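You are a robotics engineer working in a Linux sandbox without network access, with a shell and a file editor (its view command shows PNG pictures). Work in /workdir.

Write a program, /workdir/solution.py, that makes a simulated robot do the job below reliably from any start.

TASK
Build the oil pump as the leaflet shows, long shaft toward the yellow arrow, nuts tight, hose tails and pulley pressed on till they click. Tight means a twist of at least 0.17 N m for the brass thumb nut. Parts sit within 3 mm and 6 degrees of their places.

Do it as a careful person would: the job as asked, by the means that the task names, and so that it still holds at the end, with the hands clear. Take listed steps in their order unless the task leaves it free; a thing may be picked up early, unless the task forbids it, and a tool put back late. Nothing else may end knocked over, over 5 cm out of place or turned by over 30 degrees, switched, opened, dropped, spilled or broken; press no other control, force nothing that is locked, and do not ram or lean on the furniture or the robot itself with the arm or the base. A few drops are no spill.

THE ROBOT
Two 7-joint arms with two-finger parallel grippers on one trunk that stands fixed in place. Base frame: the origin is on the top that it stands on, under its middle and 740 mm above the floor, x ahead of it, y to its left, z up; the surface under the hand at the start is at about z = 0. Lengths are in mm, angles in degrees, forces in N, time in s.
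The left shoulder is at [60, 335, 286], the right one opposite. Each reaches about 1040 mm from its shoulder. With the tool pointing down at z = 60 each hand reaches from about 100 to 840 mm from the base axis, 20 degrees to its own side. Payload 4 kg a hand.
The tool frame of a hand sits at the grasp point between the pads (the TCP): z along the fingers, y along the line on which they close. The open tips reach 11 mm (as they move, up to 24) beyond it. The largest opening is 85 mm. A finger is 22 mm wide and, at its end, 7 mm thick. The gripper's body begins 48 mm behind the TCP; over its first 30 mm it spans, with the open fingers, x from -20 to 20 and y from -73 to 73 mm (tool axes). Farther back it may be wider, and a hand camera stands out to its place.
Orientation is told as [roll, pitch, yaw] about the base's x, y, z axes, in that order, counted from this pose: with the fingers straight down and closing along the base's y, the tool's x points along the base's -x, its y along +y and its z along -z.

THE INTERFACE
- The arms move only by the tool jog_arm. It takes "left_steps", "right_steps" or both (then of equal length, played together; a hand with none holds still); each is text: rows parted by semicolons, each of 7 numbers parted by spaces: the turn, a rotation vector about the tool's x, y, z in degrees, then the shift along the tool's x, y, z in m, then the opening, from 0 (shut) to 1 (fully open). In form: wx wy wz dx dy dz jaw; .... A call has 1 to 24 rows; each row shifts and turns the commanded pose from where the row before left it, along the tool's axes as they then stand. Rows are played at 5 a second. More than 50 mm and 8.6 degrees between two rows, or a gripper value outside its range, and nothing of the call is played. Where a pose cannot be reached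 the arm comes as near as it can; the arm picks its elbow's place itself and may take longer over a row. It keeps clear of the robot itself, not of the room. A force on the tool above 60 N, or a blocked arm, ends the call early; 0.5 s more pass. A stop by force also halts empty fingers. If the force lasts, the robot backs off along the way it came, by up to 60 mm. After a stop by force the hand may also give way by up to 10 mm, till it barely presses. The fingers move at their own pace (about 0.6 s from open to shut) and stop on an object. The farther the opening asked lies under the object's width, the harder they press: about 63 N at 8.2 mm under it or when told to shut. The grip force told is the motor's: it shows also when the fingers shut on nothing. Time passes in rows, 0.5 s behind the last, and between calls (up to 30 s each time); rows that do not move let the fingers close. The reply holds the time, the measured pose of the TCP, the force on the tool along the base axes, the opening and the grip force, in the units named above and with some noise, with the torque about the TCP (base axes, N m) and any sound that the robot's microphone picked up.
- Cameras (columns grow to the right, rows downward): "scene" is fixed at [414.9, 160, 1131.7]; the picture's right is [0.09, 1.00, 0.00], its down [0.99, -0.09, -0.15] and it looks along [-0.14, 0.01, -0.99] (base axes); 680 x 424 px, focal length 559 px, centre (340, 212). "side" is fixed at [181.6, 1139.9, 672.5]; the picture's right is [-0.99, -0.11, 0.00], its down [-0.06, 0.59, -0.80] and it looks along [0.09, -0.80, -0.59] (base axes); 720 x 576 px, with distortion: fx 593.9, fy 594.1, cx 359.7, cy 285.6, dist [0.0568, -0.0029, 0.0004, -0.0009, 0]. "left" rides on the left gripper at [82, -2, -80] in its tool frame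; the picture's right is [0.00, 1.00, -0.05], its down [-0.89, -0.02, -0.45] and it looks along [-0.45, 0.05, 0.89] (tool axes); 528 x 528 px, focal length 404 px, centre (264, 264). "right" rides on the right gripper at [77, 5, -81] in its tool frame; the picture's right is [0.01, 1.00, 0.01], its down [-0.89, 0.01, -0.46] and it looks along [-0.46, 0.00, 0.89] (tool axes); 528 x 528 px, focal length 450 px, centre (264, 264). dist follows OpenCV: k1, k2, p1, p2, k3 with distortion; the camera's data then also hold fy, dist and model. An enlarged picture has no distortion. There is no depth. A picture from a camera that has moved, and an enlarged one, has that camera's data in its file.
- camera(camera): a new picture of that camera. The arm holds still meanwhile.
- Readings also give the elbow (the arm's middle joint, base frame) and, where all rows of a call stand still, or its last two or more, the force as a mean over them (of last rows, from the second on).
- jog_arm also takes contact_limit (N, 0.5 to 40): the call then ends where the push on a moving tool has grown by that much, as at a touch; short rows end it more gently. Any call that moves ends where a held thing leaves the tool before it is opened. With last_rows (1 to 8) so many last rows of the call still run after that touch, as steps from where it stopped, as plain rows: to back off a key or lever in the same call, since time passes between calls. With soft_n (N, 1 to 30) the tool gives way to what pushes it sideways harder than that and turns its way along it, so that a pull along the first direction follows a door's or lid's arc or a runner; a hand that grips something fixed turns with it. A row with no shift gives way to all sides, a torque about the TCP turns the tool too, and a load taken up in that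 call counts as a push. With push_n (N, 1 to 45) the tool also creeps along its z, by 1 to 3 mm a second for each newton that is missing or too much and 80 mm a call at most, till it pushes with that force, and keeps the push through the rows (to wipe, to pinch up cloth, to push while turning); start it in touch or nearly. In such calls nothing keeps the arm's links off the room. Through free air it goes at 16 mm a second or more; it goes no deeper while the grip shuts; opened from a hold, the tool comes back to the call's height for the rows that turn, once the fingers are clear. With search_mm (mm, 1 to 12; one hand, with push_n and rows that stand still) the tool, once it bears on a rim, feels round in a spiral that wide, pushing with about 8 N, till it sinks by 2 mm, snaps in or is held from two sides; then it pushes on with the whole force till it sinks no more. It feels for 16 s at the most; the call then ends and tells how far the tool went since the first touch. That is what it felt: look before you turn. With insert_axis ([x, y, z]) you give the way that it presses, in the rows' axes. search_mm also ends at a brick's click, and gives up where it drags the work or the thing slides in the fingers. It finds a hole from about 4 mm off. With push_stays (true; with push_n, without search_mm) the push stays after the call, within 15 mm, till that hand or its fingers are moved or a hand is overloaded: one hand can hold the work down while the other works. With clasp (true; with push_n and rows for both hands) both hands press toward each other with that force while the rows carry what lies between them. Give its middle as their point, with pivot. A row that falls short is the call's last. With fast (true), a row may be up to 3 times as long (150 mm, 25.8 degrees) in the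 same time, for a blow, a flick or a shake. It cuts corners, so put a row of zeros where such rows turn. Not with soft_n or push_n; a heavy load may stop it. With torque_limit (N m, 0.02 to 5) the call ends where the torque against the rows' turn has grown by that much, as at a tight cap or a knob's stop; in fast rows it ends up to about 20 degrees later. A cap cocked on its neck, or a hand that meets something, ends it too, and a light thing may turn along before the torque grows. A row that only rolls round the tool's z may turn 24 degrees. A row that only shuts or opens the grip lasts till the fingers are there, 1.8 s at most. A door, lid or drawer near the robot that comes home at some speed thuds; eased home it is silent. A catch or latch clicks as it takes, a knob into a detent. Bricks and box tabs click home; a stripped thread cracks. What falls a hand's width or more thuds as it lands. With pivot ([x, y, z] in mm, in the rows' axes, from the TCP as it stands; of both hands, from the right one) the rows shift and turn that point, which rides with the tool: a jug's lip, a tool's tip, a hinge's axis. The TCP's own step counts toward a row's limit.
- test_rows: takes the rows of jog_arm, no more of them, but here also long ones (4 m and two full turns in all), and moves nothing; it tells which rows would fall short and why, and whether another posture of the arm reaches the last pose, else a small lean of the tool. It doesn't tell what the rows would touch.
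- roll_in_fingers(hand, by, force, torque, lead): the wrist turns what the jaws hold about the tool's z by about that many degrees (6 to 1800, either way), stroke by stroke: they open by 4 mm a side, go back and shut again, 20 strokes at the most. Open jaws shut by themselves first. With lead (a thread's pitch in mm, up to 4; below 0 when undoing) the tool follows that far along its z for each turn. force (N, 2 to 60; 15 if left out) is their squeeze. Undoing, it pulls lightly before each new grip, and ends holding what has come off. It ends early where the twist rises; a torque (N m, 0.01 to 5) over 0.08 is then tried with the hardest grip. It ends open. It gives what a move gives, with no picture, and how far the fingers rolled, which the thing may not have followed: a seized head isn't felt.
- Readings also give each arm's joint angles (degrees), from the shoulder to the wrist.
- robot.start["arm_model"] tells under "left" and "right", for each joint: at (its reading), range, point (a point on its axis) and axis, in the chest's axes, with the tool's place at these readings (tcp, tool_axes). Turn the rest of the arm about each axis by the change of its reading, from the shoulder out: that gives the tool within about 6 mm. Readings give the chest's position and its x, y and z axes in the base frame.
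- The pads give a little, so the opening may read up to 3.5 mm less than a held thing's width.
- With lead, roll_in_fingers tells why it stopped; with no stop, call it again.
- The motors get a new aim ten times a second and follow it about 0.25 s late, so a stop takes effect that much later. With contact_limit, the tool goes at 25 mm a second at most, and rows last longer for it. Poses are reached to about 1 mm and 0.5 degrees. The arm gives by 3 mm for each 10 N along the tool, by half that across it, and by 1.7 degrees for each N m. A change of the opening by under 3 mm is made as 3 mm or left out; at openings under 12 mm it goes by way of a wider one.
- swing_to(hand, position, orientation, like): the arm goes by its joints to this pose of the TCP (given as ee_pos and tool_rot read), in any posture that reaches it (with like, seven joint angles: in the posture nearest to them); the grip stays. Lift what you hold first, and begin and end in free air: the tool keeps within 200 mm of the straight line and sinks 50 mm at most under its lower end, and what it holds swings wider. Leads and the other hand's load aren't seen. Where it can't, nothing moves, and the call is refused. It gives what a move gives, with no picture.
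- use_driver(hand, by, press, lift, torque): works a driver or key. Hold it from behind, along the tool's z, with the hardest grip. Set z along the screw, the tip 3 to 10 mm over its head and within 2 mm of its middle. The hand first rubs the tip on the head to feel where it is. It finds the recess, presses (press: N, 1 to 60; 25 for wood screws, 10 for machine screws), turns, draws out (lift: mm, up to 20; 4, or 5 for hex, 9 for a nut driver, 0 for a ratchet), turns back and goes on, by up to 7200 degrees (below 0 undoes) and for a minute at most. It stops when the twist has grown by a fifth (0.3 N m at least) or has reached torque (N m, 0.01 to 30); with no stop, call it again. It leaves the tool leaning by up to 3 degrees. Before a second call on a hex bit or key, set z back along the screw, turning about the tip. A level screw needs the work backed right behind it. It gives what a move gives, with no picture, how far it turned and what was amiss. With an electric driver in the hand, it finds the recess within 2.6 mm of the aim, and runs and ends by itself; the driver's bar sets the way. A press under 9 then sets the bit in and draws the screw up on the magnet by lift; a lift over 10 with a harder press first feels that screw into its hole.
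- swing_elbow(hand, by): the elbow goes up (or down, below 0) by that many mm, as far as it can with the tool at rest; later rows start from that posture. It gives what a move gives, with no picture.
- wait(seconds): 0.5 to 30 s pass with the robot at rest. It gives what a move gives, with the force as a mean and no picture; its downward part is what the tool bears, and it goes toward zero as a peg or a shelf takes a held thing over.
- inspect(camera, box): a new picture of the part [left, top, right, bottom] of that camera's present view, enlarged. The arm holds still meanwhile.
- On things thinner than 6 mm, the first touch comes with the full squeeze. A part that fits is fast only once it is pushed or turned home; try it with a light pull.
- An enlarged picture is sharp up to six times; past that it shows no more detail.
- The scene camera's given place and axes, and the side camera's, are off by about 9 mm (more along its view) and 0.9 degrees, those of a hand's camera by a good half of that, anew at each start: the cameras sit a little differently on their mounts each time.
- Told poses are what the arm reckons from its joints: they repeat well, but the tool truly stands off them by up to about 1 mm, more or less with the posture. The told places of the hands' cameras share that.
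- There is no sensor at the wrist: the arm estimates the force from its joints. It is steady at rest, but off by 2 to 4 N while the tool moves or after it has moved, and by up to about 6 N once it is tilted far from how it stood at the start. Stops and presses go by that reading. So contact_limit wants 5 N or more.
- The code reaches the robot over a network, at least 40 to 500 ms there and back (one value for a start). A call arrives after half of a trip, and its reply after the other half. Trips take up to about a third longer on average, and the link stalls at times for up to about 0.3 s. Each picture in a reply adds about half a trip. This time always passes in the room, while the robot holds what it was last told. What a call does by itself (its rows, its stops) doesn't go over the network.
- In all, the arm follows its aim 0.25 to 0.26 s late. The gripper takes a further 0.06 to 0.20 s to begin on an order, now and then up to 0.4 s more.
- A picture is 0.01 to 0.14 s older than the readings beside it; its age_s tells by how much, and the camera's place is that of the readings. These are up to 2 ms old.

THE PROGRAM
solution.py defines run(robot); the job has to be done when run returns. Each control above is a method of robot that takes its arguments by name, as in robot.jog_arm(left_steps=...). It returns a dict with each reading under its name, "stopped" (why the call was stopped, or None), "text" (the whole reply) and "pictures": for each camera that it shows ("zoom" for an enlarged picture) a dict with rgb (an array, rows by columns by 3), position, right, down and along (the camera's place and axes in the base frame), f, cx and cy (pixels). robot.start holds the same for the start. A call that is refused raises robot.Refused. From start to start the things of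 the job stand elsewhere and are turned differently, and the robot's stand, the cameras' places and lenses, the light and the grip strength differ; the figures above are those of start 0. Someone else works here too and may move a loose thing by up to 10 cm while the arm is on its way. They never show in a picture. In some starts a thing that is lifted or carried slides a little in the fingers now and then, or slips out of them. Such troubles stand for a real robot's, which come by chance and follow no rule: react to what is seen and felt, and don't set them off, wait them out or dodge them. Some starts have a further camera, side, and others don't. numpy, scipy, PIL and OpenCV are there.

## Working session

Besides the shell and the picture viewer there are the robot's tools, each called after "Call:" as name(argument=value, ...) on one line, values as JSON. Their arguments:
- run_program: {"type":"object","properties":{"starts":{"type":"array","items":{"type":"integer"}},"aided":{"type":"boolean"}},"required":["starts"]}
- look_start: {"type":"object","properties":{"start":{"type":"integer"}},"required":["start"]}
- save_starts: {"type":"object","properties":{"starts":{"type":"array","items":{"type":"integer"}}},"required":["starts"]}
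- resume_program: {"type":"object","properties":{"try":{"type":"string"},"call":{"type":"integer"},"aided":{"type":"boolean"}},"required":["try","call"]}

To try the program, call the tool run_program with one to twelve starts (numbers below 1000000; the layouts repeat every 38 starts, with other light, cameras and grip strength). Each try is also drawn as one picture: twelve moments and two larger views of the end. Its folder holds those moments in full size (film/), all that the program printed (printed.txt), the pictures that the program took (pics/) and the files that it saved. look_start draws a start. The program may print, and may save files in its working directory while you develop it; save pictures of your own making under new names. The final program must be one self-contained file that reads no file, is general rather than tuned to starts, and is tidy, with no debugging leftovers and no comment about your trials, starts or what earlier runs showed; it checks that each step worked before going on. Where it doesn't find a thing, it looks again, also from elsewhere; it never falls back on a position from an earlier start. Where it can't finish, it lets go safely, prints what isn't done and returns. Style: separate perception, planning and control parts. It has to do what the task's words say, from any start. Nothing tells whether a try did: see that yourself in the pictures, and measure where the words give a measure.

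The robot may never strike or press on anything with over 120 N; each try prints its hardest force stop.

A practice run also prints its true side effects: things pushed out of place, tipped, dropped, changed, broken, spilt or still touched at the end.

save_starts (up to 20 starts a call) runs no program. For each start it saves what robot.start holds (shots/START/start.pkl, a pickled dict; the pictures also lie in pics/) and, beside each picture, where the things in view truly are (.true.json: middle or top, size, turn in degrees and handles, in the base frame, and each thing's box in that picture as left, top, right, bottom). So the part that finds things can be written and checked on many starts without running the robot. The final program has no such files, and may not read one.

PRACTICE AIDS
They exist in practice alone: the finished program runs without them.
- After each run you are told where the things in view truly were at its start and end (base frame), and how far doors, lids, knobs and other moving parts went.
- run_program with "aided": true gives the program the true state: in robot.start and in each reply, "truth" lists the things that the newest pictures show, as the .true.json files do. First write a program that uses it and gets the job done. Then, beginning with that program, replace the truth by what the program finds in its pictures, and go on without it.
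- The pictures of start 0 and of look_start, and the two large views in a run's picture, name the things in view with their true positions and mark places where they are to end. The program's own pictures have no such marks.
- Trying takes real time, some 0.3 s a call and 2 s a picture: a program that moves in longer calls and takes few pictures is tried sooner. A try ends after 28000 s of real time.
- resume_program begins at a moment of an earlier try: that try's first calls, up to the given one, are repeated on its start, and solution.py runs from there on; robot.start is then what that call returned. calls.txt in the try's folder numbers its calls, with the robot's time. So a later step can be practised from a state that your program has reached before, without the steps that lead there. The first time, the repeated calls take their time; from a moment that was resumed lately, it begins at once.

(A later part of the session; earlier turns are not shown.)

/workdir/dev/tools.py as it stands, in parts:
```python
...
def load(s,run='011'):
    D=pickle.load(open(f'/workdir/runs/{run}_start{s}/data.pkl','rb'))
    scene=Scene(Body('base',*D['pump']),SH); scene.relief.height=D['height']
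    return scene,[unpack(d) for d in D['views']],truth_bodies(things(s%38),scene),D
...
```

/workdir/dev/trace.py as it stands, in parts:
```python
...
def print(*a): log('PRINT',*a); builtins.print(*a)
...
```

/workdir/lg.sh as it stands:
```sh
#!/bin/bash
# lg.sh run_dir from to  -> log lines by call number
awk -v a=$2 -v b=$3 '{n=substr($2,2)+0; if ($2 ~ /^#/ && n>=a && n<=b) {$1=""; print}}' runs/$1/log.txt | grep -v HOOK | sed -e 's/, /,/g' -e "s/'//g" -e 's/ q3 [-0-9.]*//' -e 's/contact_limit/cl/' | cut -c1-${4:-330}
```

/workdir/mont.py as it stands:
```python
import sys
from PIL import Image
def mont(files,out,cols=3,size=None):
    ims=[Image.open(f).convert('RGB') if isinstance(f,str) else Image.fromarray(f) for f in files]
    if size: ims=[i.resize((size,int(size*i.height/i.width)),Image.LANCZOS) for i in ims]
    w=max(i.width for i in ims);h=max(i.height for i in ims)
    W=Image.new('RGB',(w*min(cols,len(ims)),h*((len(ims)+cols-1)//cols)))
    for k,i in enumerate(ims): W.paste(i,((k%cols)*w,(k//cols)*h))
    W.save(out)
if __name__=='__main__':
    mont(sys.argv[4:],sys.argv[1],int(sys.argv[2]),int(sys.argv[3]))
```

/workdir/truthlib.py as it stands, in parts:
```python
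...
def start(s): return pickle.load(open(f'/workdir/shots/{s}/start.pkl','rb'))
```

```bash
cd /workdir && f() { ./lg.sh $1 $2 $3 420 | sed -e 's/the force on the tool changed by as much.*/TOUCH/' -e 's/ M \[[^]]*\]//' ; }; f 014_start10 183 187; f 014_start10 277 281; f 014_start10 306 330; f 014_start10 454 458;  f 014_start10 516 530
```

```text
 #183 jog_ l 2 {cl: 12} t 322.8 [172.7,730.4,74.4] [-0.1,-0.1,-82.2] F [-2.0,-1.4,0.1] o 38.9 0.1
 #184 jog_ l 11 {cl: 9} t 325.5 [172.1,731.8,19.0] [0.2,0.1,-81.8] F [0.0,0.3,-1.1] o 38.9 0.1
 #185 jog_ l 1 t 326.6 [173.2,731.2,19.0] [0.2,0.1,-81.8] F [-0.2,0.3,-1.6] o 0.0 67.2
 #186 jog_ l 1 t 327.8 [173.2,731.2,18.9] [0.2,0.1,-81.8] F [-0.2,0.4,-1.3] o 38.9 0.1
 #187 jog_ l 5 t 329.4 [171.8,731.1,109.8] [0.2,0.1,-81.8] F [-1.1,0.8,-1.5] o 38.9 0.1
 #187 PRINT Trying again: the gear case was not gripped.
 #277 jog_ r 4 t 478.8 [349.1,-329.1,370.4] [0.0,-0.1,179.9] F [1.6,-0.9,0.2] o 19.5 0.0
 #278 jog_ l 8 t 481.7 [435.3,542.8,410.1] [0.0,0.2,-135.2] F [1.1,-0.9,-0.4] o 24.8 83.8
 #279 REFUSED swing_to it found no way there; nothing moved
 #280 jog_ l 24 t 485.3 [622.4,228.4,435.2] [1.0,1.1,-142.3] F [-2.2,0.1,-2.1] o 24.8 83.7 left hand out of reach,approached as far as the arm can: row 9 (row 9: joint 6 at its end (1 is at the shoulder); short by 24.0 mm and 2.0 degrees)
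 #280 PRINT Trying again: the left hand did not get where it was sent.
 #280 put down
 #281 jog_ l 16 t 490.6 [400.0,-161.4,49.2] [0.0,0.1,-149.8] F [-1.0,-1.0,-2.8] o 24.8 83.4
 #306 jog_ r 5 {cl: 6} t 530.9 [233.8,296.6,93.4] [0.0,-0.1,-57.5] F [0.0,-1.8,0.0] o 23.9 83.7 stopped in row 4 (right hand): TOUCH
 #306 lowered True [50.51 34.03 37.21]
 #307 roll r 1 {by: 1120.0,lead: np.float64(0.9861484633060849),torque: 0.45} t 593.5 [233.3,297.1,92.3] [-0.1,-0.1,81.9] F [-0.6,-0.7,-1.7] o 36.3 0.1 fingers rolled: 940.0 | strokes: 6
 #308 jog_ r 1 t 594.7 [233.3,297.1,92.2] [-0.1,-0.1,81.9] F [-0.6,-0.8,-1.5] o 32.3 0.2
 #309 jog_ r 17 t 597.7 [232.1,294.3,92.7] [0.3,-0.4,47.1] F [-0.1,-1.5,-0.7] o 32.3 0.0 right hand out of reach,approached as far as the arm can: row 5 (row 5: joint 7 at its end (1 is at the shoulder); short by 2.0 mm and 6.0 degrees)
 #310 roll r 1 {by: 1120.0,lead: np.float64(0.9861484633060849),torque: 0.45} t 607.2 [166.0,253.0,44.8] [2.3,-11.1,-123.7] F [0.7,0.2,-0.6] o 0.0 62.8 the arm was blocked (upper arm on the robots body); the commanded pose is now the measured one the right upper arm leant on something,up to 57 N | hardest press of base,trunk or arm so far: 46 N | stops so far: 1 | stopped: the arm was blocked (upp
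 #311 jog_ r 1 t 608.6 [168.1,252.6,44.2] [2.2,-10.9,-124.0] F [0.3,0.8,0.1] o 32.8 0.1 the right upper arm leant on something,up to 19 N | hardest press of base,trunk or arm so far: 46 N | stops so far: 1
 #312 jog_ r 18 t 612.7 [205.0,304.5,73.5] [-1.9,1.1,-55.3] F [-24.1,10.9,-17.8] o 32.3 0.1 the right upper arm leant on something,up to 19 N | hardest press of base,trunk or arm so far: 46 N | stops so far: 1
 #313 roll r 1 {by: 1120.0,lead: np.float64(0.9861484633060849),torque: 0.45} t 615.1 [212.3,307.5,75.9] [-1.0,0.4,-56.6] F [0.0,-0.2,0.1] o 0.0 61.0 the jaws are shut,and hold nothing hardest press of base,trunk or arm so far: 46 N | stops so far: 1 | fingers rolled: 0.0 | strokes: 0 | stopped: the jaws are shut,and hold nothing
 #314 jog_ r 1 t 616.2 [210.8,309.2,78.3] [-0.9,0.6,-56.4] F [-3.2,2.2,2.8] o 33.2 0.1 hardest press of base,trunk or arm so far: 46 N | stops so far: 1
 #315 jog_ r 6 t 618.0 [235.7,294.3,82.1] [-0.1,0.1,-57.8] F [-0.6,0.3,-1.2] o 32.8 0.1 hardest press of base,trunk or arm so far: 46 N | stops so far: 1
 #316 roll r 1 {by: 1120.0,lead: np.float64(0.9861484633060849),torque: 0.3} t 658.4 [233.6,297.1,78.2] [-0.1,0.1,143.8] F [-1.1,-0.3,-1.4] o 34.4 0.0 the twist at the wrist rose to the torque asked for hardest press of base,trunk or arm so far: 46 N | stops so far: 1 | fingers rolled: 319.0 | strokes: 6 | stopped: the twist at the wrist rose to the torque asked for
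 #317 jog_ r 1 t 659.1 [233.6,297.1,78.2] [-0.1,0.1,143.8] F [-1.2,-0.4,-1.5] o 34.4 0.0 hardest press of base,trunk or arm so far: 46 N | stops so far: 1
 #318 jog_ r 3 t 660.3 [234.1,296.9,123.8] [-0.1,0.1,143.8] F [0.2,0.6,-0.5] o 34.4 0.1 hardest press of base,trunk or arm so far: 46 N | stops so far: 1
 #319 pump [0.89 0.6 0.03] score 0.656
 #320 jog_ r 2 t 661.7 [233.0,296.8,174.5] [-0.1,0.2,143.7] F [0.7,-0.6,-1.6] o 0.0 61.9 hardest press of base,trunk or arm so far: 46 N | stops so far: 1
 #321 swin r 1 {position: [232.79,297.34,175.15],orientation: [0.0,0.0,134.6],like: [74.5,54.0,0.0,44.9,-0.0,81.1,-119.9]} t 665.1 [232.8,297.5,175.1] [0.1,-0.1,134.7] F [-0.4,-1.0,1.0] o 0.0 61.6 hardest press of base,trunk or arm so far: 46 N | stops so far: 1
 #322 jog_ r 2 t 666.2 [232.9,296.6,129.5] [0.1,-0.1,134.8] F [-1.0,-2.0,0.5] o 0.0 61.9 hardest press of base,trunk or arm so far: 46 N | stops so far: 1
 #323 jog_ r 1 t 666.9 [232.9,296.7,129.8] [0.0,-0.1,134.8] F [-1.1,-2.1,0.6] o 0.0 61.9 hardest press of base,trunk or arm so far: 46 N | stops so far: 1
 #324 jog_ r 12 {cl: 8} t 670.2 [233.0,296.8,99.9] [-0.1,0.2,134.4] F [0.4,-1.8,1.9] o 0.0 62.1 stopped in row 12 (right hand): TOUCH
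 #325 jog_ r 5 {push_n: 9.9} t 671.7 [233.1,296.9,99.9] [-0.2,0.0,134.4] F [-0.6,-5.5,10.1] o 0.0 74.3 hardest press of base,trunk or arm so far: 46 N | stops so far: 1
 #326 jog_ r 5 {push_n: 16.5} t 673.3 [233.1,296.8,99.9] [-0.4,0.0,134.4] F [-1.1,-6.7,16.4] o 0.0 61.5 hardest press of base,trunk or arm so far: 46 N | stops so far: 1
 #327 jog_ r 5 {push_n: 22.0} t 674.8 [233.1,296.8,99.8] [-0.4,0.0,134.4] F [-1.7,-9.1,21.9] o 0.0 73.9 hardest press of base,trunk or arm so far: 46 N | stops so far: 1
 #328 jog_ r 5 {push_n: 22.0} t 676.4 [233.0,296.7,99.9] [-0.6,-0.1,134.3] F [-0.3,-7.0,22.4] o 0.0 61.9 hardest press of base,trunk or arm so far: 46 N | stops so far: 1
 #329 jog_ r 8 {push_n: 8} t 678.5 [233.1,296.9,99.9] [-0.2,0.0,134.4] F [-0.4,-4.6,8.6] o 0.0 73.7 hardest press of base,trunk or arm so far: 46 N | stops so far: 1
 #330 jog_ r 3 t 679.7 [233.2,297.3,145.3] [-0.2,0.2,134.4] F [0.0,-0.7,-0.3] o 0.0 61.7 hardest press of base,trunk or arm so far: 46 N | stops so far: 1
 #330 felt rise 1.631
 #330 ===== nut (-50,-34)
 #330 chosen left cost 24.971 direct True open 38.654 width 24.654 tilt 0.0 [331.48 647.35 0.92]
 #454 jog_ r 5 {cl: 10} t 1367.2 [248.9,230.7,90.5] [2.8,-60.1,120.2] F [3.2,-4.5,3.1] o 12.0 83.2 hardest press of base,trunk or arm so far: 46 N | stops so far: 1
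 #455 jog_ r 5 {push_n: 20.25} t 1368.8 [249.4,230.5,90.1] [2.3,-61.0,120.9] F [3.8,-11.1,20.2] o 12.0 83.7 hardest press of base,trunk or arm so far: 46 N | stops so far: 1
 #456 jog_ r 5 {push_n: 33.75} t 1370.3 [249.1,230.1,88.5] [1.5,-61.9,121.9] F [1.5,-15.0,34.5] o 12.0 83.9 heard: snap | hardest press of base,trunk or arm so far: 46 N | stops so far: 1
 #457 jog_ r 7 {push_n: 8} t 1372.3 [249.0,230.2,88.7] [1.7,-61.5,121.6] F [2.9,-7.9,8.5] o 12.0 83.7 hardest press of base,trunk or arm so far: 46 N | stops so far: 1
 #457 lowered True [-0.7 31.81 23.24]
 #458 jog_ r 1 t 1373.6 [249.0,230.0,88.4] [1.7,-61.7,121.6] F [2.6,-0.3,-3.2] o 19.9 0.1 hardest press of base,trunk or arm so far: 46 N | stops so far: 1
 #516 jog_ r 6 {cl: 10} t 1478.7 [267.9,267.9,109.5] [0.2,0.0,-162.5] F [1.4,-5.8,3.1] o 47.2 81.1 hardest press of base,trunk or arm so far: 46 N | stops so far: 1
 #517 jog_ r 5 {push_n: 20.25} t 1480.3 [268.2,267.4,108.2] [0.1,-0.2,-162.5] F [-0.1,-12.1,19.7] o 47.2 82.7 heard: snap | hardest press of base,trunk or arm so far: 46 N | stops so far: 1
 #518 jog_ r 7 {push_n: 8} t 1482.2 [268.2,267.4,108.2] [0.2,-0.1,-162.5] F [1.4,-7.4,8.2] o 47.2 81.9 hardest press of base,trunk or arm so far: 46 N | stops so far: 1
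 #518 lowered True [17.73 -0.12 62.72]
 #519 jog_ r 1 t 1483.8 [267.9,267.2,108.1] [0.1,-0.1,-162.5] F [1.3,-0.9,-1.3] o 55.6 0.1 hardest press of base,trunk or arm so far: 46 N | stops so far: 1
 #520 jog_ r 3 t 1485.0 [267.4,267.9,147.6] [0.1,-0.1,-162.4] F [-0.2,-1.1,-1.0] o 55.6 0.0 hardest press of base,trunk or arm so far: 46 N | stops so far: 1
 #521 pump [ 0.01 -0.1 0.05] score 0.385
 #522 jog_ r 2 t 1487.2 [268.3,267.4,155.2] [0.0,-0.1,-169.7] F [0.2,-0.1,-0.2] o 0.0 66.0 hardest press of base,trunk or arm so far: 46 N | stops so far: 1
 #523 jog_ r 1 t 1488.0 [268.3,267.4,155.3] [0.0,-0.1,-169.6] F [0.0,-0.1,-0.2] o 0.0 66.5 hardest press of base,trunk or arm so far: 46 N | stops so far: 1
 #524 jog_ r 12 {cl: 8} t 1490.9 [268.1,267.5,124.8] [0.0,-0.1,-169.1] F [-1.4,-3.3,4.1] o 0.0 73.4 hardest press of base,trunk or arm so far: 46 N | stops so far: 1
 #525 jog_ r 5 {push_n: 20.25} t 1492.5 [268.2,267.5,124.8] [-0.1,0.0,-169.1] F [-3.2,-9.9,19.9] o 0.0 73.5 hardest press of base,trunk or arm so far: 46 N | stops so far: 1
 #526 jog_ r 5 {push_n: 33.75} t 1494.0 [268.1,267.4,124.8] [-0.4,0.1,-169.1] F [-4.8,-14.0,34.7] o 0.0 73.6 hardest press of base,trunk or arm so far: 46 N | stops so far: 1
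 #527 jog_ r 5 {push_n: 45.0} t 1495.6 [268.1,267.2,124.8] [-0.8,0.3,-169.1] F [-5.3,-15.4,44.7] o 0.0 73.8 hardest press of base,trunk or arm so far: 46 N | stops so far: 1
 #528 jog_ r 5 {push_n: 45.0} t 1497.1 [268.0,267.1,124.8] [-0.9,0.4,-169.1] F [-3.7,-13.8,44.9] o 0.0 73.7 hardest press of base,trunk or arm so far: 46 N | stops so far: 1
 #529 jog_ r 9 {push_n: 8} t 1499.5 [268.1,267.4,124.8] [-0.1,0.0,-169.1] F [-1.7,-4.9,8.4] o 0.0 73.4 hardest press of base,trunk or arm so far: 46 N | stops so far: 1
 #530 jog_ r 3 t 1500.6 [268.1,267.8,168.0] [-0.1,0.0,-169.1] F [-0.4,-2.7,-1.1] o 0.0 66.4 hardest press of base,trunk or arm so far: 46 N | stops so far: 1
 #530 felt rise 0.781
 #530 PRINT The oil pump is built.
```

```bash
cd /workdir && python3 -c "
from mont import mont
mont(['runs/014_start10/d%s_pump.jpg'%n for n in ('319','427','452','460','491','521')],'v/a.png',3,420)"
```

```text
(no output)
```

View /workdir/v/a.png

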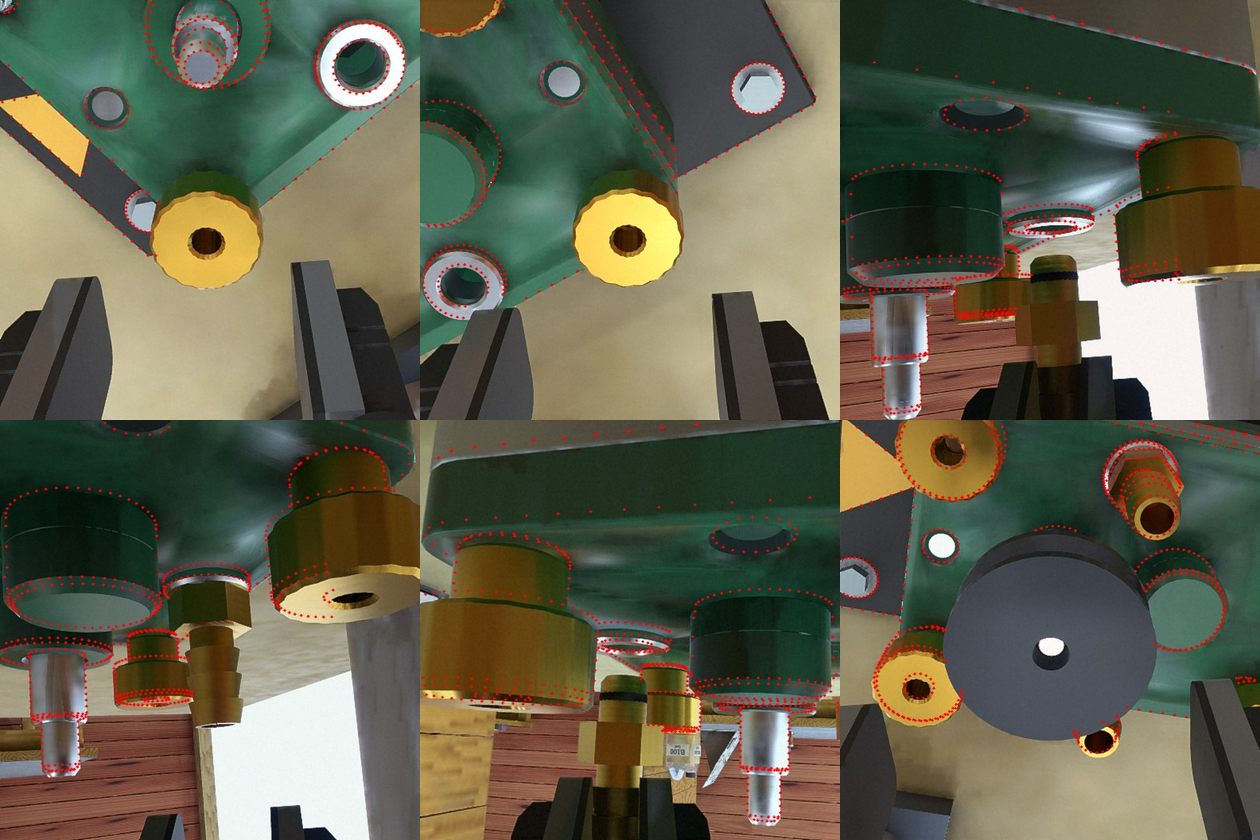

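```bash
cd /workdir && sed -n 66,140p src/50_plan.py; python3 - <<'EOF'
import pickle,json,glob
s=pickle.load(open('runs/014_start0/start.pkl','rb')); print(s['arm_model']['left']['range'])
s=pickle.load(open('runs/016_start0/start.pkl','rb')); print(s['truth'][:2])
EOF
grep roll runs/014_start0/log.txt runs/014_start10/log.txt | sed -e 's/.*#/#/' -e 's/{.*}//' -e 's/hardest.*far: 1//' | cut -c1-230
```

```text
    def clearance(self, tool, opening, but=None, enough=12.0):
        """The room round the hand at this pose, up to `enough`."""
        hand = gripper(tool, opening)
        points = hand.world(hand.shape.surface)
        spare = np.where(hand.shape.surface[:, 2] < -40, 0, enough + 2)
        room = min(enough, (points[:, 2] - self.bench + spare).min())
        for body in self.bodies(but):
            if room > 0 and hand.distance(body.middle[None])[0] < body.reach + room:
                room = min(room, hand.clearance(body))
        return room

    def room(self, points):
        """Each point's distance from the leaflet, the mast, the walls and the like."""
        return np.min([self.relief.room(points - Z * self.bench)] + [body.distance(points) for body in self.mast], 0)

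    def crowding(self, kinematics, joints):
        """By how many mm an arm in this posture lacks room."""
        centres, radii = kinematics.spheres(joints)
        lack = radii + 15 - self.room(centres)
        return max(0.0, lack[UPPER_ARM:].max(), lack[COLUMN:UPPER_ARM].max() / 4)


def arm_gap(spheres, other_spheres):
    (centres, radii), (other_centres, other_radii) = spheres, other_spheres
    return (np.linalg.norm(centres[:, None] - other_centres, axis=-1) - radii[:, None] - other_radii).min()


@dataclass
class Route:
    goal: np.ndarray
    height: float
    tuck: float
    spheres: tuple            # what the arm sweeps on the way
    cost: float


def plan_route(scene, arm, goal, lowest):
    """The lowest route to a goal that passes over the parts and keeps clear of what is tall."""
    load = arm.load.body.skin[::5] if arm.load else np.zeros((1, 3))
    carried = np.vstack([gripper(pose(), arm.jaw).skin, load])
    path = transit(arm.kinematics, arm.joints, arm.pose, goal, lowest)
    hang = max(-(carried @ tool[2, :3]).min() for tool in path)
    lowest = max(lowest, max(body.skin[:, 2].max() for body in [scene.pump] + scene.loose) + 15 + hang)
    chosen = None
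    for rise, tuck in itertools.product(range(0, 301, 75), (0.0, 0.5, 0.9)):
        cost = rise / 15 + 8 * tuck
        if chosen is None or cost < chosen.cost and (rise == 0 or lowest + rise < 480):
            path = transit(arm.kinematics, arm.joints, arm.pose, goal, lowest + rise, tuck)
            postures = [arm.kinematics.posture(tool) for tool in path]
            for tool, joints in zip(path, postures):
                lacks = (scene.crowding(arm.kinematics, joints), 170 - arm.kinematics.trespass(tool),
                         25 - scene.room(apply(tool, load)).min())
                cost += (np.maximum(lacks, 0) ** 2).sum() / 60
            if chosen is None or cost < chosen.cost:
                chosen = Route(goal, lowest + rise, tuck, swept_spheres(arm.kinematics, postures), cost)
    return chosen


def swept_spheres(kinematics, postures):
    spheres = [kinematics.spheres(joints) for joints in postures]
    return (np.vstack([centres[COLUMN:] for centres, _ in spheres]),
            np.concatenate([radii[COLUMN:] for _, radii in spheres]))


def plan_parking(scene, arm, busy):
    """A route for an idle arm to a place that is clear of the room, of the pump and of the spheres `busy`."""
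    kinematics, options = arm.kinematics, []
    for azimuth, radius, spin in itertools.product(range(-135, 136, 15), (290, 380), (-80, 0, 80)):
        place = kinematics.shoulder * (1, 1, 0) + level(azimuth) * radius + Z * 370
        tool = pose(place, turn(Z * (azimuth + 180 + spin)) @ TOOL_DOWN)
        joints = kinematics.posture(tool)
        room = arm_gap(swept_spheres(kinematics, [joints]), busy)
        away = np.linalg.norm((place - scene.pump.middle)[:2])
        options.append((3 * scene.crowding(kinematics, joints) + 6 * max(0.0, 60 - room) - 0.15 * min(room, 250)
                        - 0.05 * min(away, 400) - 0.03 * min(kinematics.trespass(tool), 800)
[[-175.0, 175.0], [-126.0, 126.0], [-175.0, 175.0], [2.0, 145.0], [-175.0, 175.0], [-117.0, 117.0], [-175.0, 175.0]]
[{'name': 'gear case', 'centre': [236.0, 511.0, 9.0], 'size': [116.0, 86.0, 19.0], 'yaw': 77.0, 'tilt': 0, 'foot_top_z': [0.0, 19.0], 'handles': [[209.0, 540.0, 9.0]]}, {'name': 'pump cover', 'centre': [427.0, 705.0, 12.0], 'size': [116.0, 86.0, 25.0], 'yaw': 178.0, 'tilt': 0, 'foot_top_z': [0.0, 24.0]}]
#268    roll l 1  t 507.5 [302.0, 320.2, 98.5] [0.1, -0.7, -46.9] F [1.6, 2.4, 3.8] M [-0.47, 0.31, 0.07] o 34.8 0.0 q3 -73.3  fingers rolled: 1030.0 | strokes: 6
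#271    roll l 1  t 580.2 [302.6, 320.2, 96.1] [0.6, -0.4, -77.0] F [-1.2, 0.5, 0.0] M [-0.3, -0.06, -0.03] o 32.8 0.1 q3 -92.2  fingers rolled: 880.0 | strokes: 6
#274    roll l 1  t 608.5 [302.4, 319.6, 95.7] [0.2, 0.1, -29.3] F [1.4, 2.7, 3.0] M [-0.16, 0.34, 0.09] o 35.9 0.1 q3 -100.8 the twist at the wrist rose to the torque asked for fingers rolled: 135.0 | strokes: 3 | stopped: the tw
#294    roll l 1  t 704.5 [355.1, 217.5, 98.2] [0.1, 0.6, -77.1] F [-0.1, -0.4, 1.5] M [-0.13, 0.05, -0.17] o 32.8 0.0 q3 -73.7  fingers rolled: 1030.0 | strokes: 6
#297    roll l 1  t 776.7 [355.1, 217.4, 95.4] [-0.2, 0.2, -87.2] F [1.9, 2.1, 3.2] M [-0.27, 0.29, 0.02] o 34.8 0.0 q3 -87.1  fingers rolled: 880.0 | strokes: 6
#300    roll l 1  t 824.6 [355.1, 217.7, 92.8] [-0.1, 0.5, 96.8] F [3.0, 1.9, 2.7] M [-0.38, 0.2, 0.0] o 35.9 0.1 q3 -76.0 the twist at the wrist rose to the torque asked for fingers rolled: 129.0 | strokes: 4 | stopped: the twist
#320    roll l 1  t 919.1 [366.7, 311.8, 98.4] [-0.1, 0.5, -47.0] F [2.0, 0.9, 1.3] M [-0.08, 0.37, 0.01] o 35.9 0.1 q3 -68.5  fingers rolled: 1030.0 | strokes: 6
#323    roll l 1  t 992.3 [366.3, 311.9, 94.8] [0.4, -0.5, -71.2] F [0.2, -1.0, 2.6] M [0.17, -0.03, -0.22] o 32.8 0.0 q3 -88.0  fingers rolled: 880.0 | strokes: 6
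#326    roll l 1  t 1021.5 [367.5, 311.8, 94.9] [-0.1, 0.4, -24.2] F [2.6, 0.7, 1.3] M [-0.18, 0.31, -0.03] o 35.9 0.0 q3 -102.2 the twist at the wrist rose to the torque asked for fingers rolled: 136.0 | strokes: 3 | stopped: the
#347    roll l 1  t 1119.3 [291.0, 225.0, 97.0] [-0.1, -0.6, -76.7] F [0.8, -1.8, 2.4] M [0.21, 0.16, -0.19] o 35.1 0.1 q3 -82.0  fingers rolled: 1030.0 | strokes: 6
#350    roll l 1  t 1192.6 [290.6, 225.1, 94.6] [0.2, -0.4, -104.9] F [2.4, 1.5, 2.0] M [-0.24, 0.4, -0.2] o 35.1 0.1 q3 -99.6  fingers rolled: 880.0 | strokes: 6
#353    roll l 1  t 1227.9 [290.9, 225.2, 94.1] [0.1, -0.3, -51.7] F [1.3, 0.5, 0.8] M [0.13, 0.12, -0.07] o 32.8 0.0 q3 -105.1 the twist at the wrist rose to the torque asked for fingers rolled: 136.0 | strokes: 4 | stopped: the 
#307    roll r 1  t 593.5 [233.3, 297.1, 92.3] [-0.1, -0.1, 81.9] F [-0.6, -0.7, -1.7] M [0.17, -0.1, -0.1] o 36.3 0.1 q3 24.8  fingers rolled: 940.0 | strokes: 6
#310    roll r 1  t 607.2 [166.0, 253.0, 44.8] [2.3, -11.1, -123.7] F [0.7, 0.2, -0.6] M [0.16, 0.13, -0.11] o 0.0 62.8 q3 84.6 the arm was blocked (upper arm on the robot's body); the commanded pose is now the measured one the ri
#313    roll r 1  t 615.1 [212.3, 307.5, 75.9] [-1.0, 0.4, -56.6] F [0.0, -0.2, 0.1] M [0.22, 0.25, 0.05] o 0.0 61.0 q3 80.8 the jaws are shut, and hold nothing  | fingers rolled: 0.0 | strokes: 0 | stopped: the jaws are shut, and
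#316    roll r 1  t 658.4 [233.6, 297.1, 78.2] [-0.1, 0.1, 143.8] F [-1.1, -0.3, -1.4] M [0.15, -0.09, 0.04] o 34.4 0.0 q3 57.7 the twist at the wrist rose to the torque asked for  | fingers rolled: 319.0 | strokes: 6 | stopped: t
#345    roll l 1  t 768.5 [303.3, 200.1, 91.5] [0.1, -0.7, -83.2] F [0.0, -1.6, -2.2] M [0.21, 0.2, -0.13] o 37.2 0.0 q3 -76.2   | fingers rolled: 1030.0 | strokes: 6
#348    roll l 1  t 843.1 [303.9, 200.7, 87.8] [-0.7, -0.7, -102.9] F [-0.7, 1.0, -1.7] M [-0.2, 0.13, -0.04] o 36.8 0.1 q3 -94.5   | fingers rolled: 880.0 | strokes: 6
#351    roll l 1  t 868.4 [303.2, 200.4, 87.6] [0.2, 0.3, -17.5] F [-0.3, -0.3, 0.0] M [0.07, 0.0, -0.05] o 36.8 0.0 q3 -101.8 the twist at the wrist rose to the torque asked for  | fingers rolled: 61.0 | strokes: 3 | stopped: the
#373    roll l 1  t 972.6 [299.7, 299.0, 93.1] [0.2, 0.3, -53.5] F [-0.6, 0.0, -1.5] M [-0.07, 0.04, 0.03] o 34.9 0.0 q3 -75.8   | fingers rolled: 1030.0 | strokes: 6
#376    roll l 1  t 1045.5 [299.9, 299.8, 91.9] [-0.7, -0.4, -83.3] F [-0.8, -0.4, -0.8] M [0.06, 0.02, -0.01] o 34.9 0.0 q3 -92.6   | fingers rolled: 880.0 | strokes: 6
#379    roll l 1  t 1071.0 [299.7, 299.2, 91.4] [-0.6, -0.5, -8.2] F [-1.9, 0.0, 0.1] M [-0.03, -0.23, -0.17] o 36.3 0.0 q3 -99.7 the twist at the wrist rose to the torque asked for  | fingers rolled: 71.0 | strokes: 3 | stopped: 
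#418    roll r 1  t 1209.1 [236.7, 198.2, 92.0] [-0.1, 0.5, 61.9] F [1.5, -0.1, -0.4] M [0.14, 0.15, 0.09] o 36.3 0.3 q3 36.5   | fingers rolled: 990.0 | strokes: 6
#421    roll r 1  t 1285.2 [237.5, 198.7, 90.4] [-0.2, 0.4, 55.3] F [-0.5, -0.6, -0.8] M [0.28, -0.15, -0.08] o 37.2 0.1 q3 37.9   | fingers rolled: 880.0 | strokes: 6
#424    roll r 1  t 1312.4 [237.5, 198.3, 89.8] [0.0, -0.1, 155.4] F [0.9, -0.9, -0.7] M [0.28, 0.14, 0.09] o 35.3 0.0 q3 37.8 the twist at the wrist rose to the torque asked for  | fingers rolled: 97.0 | strokes: 3 | stopped: the
```

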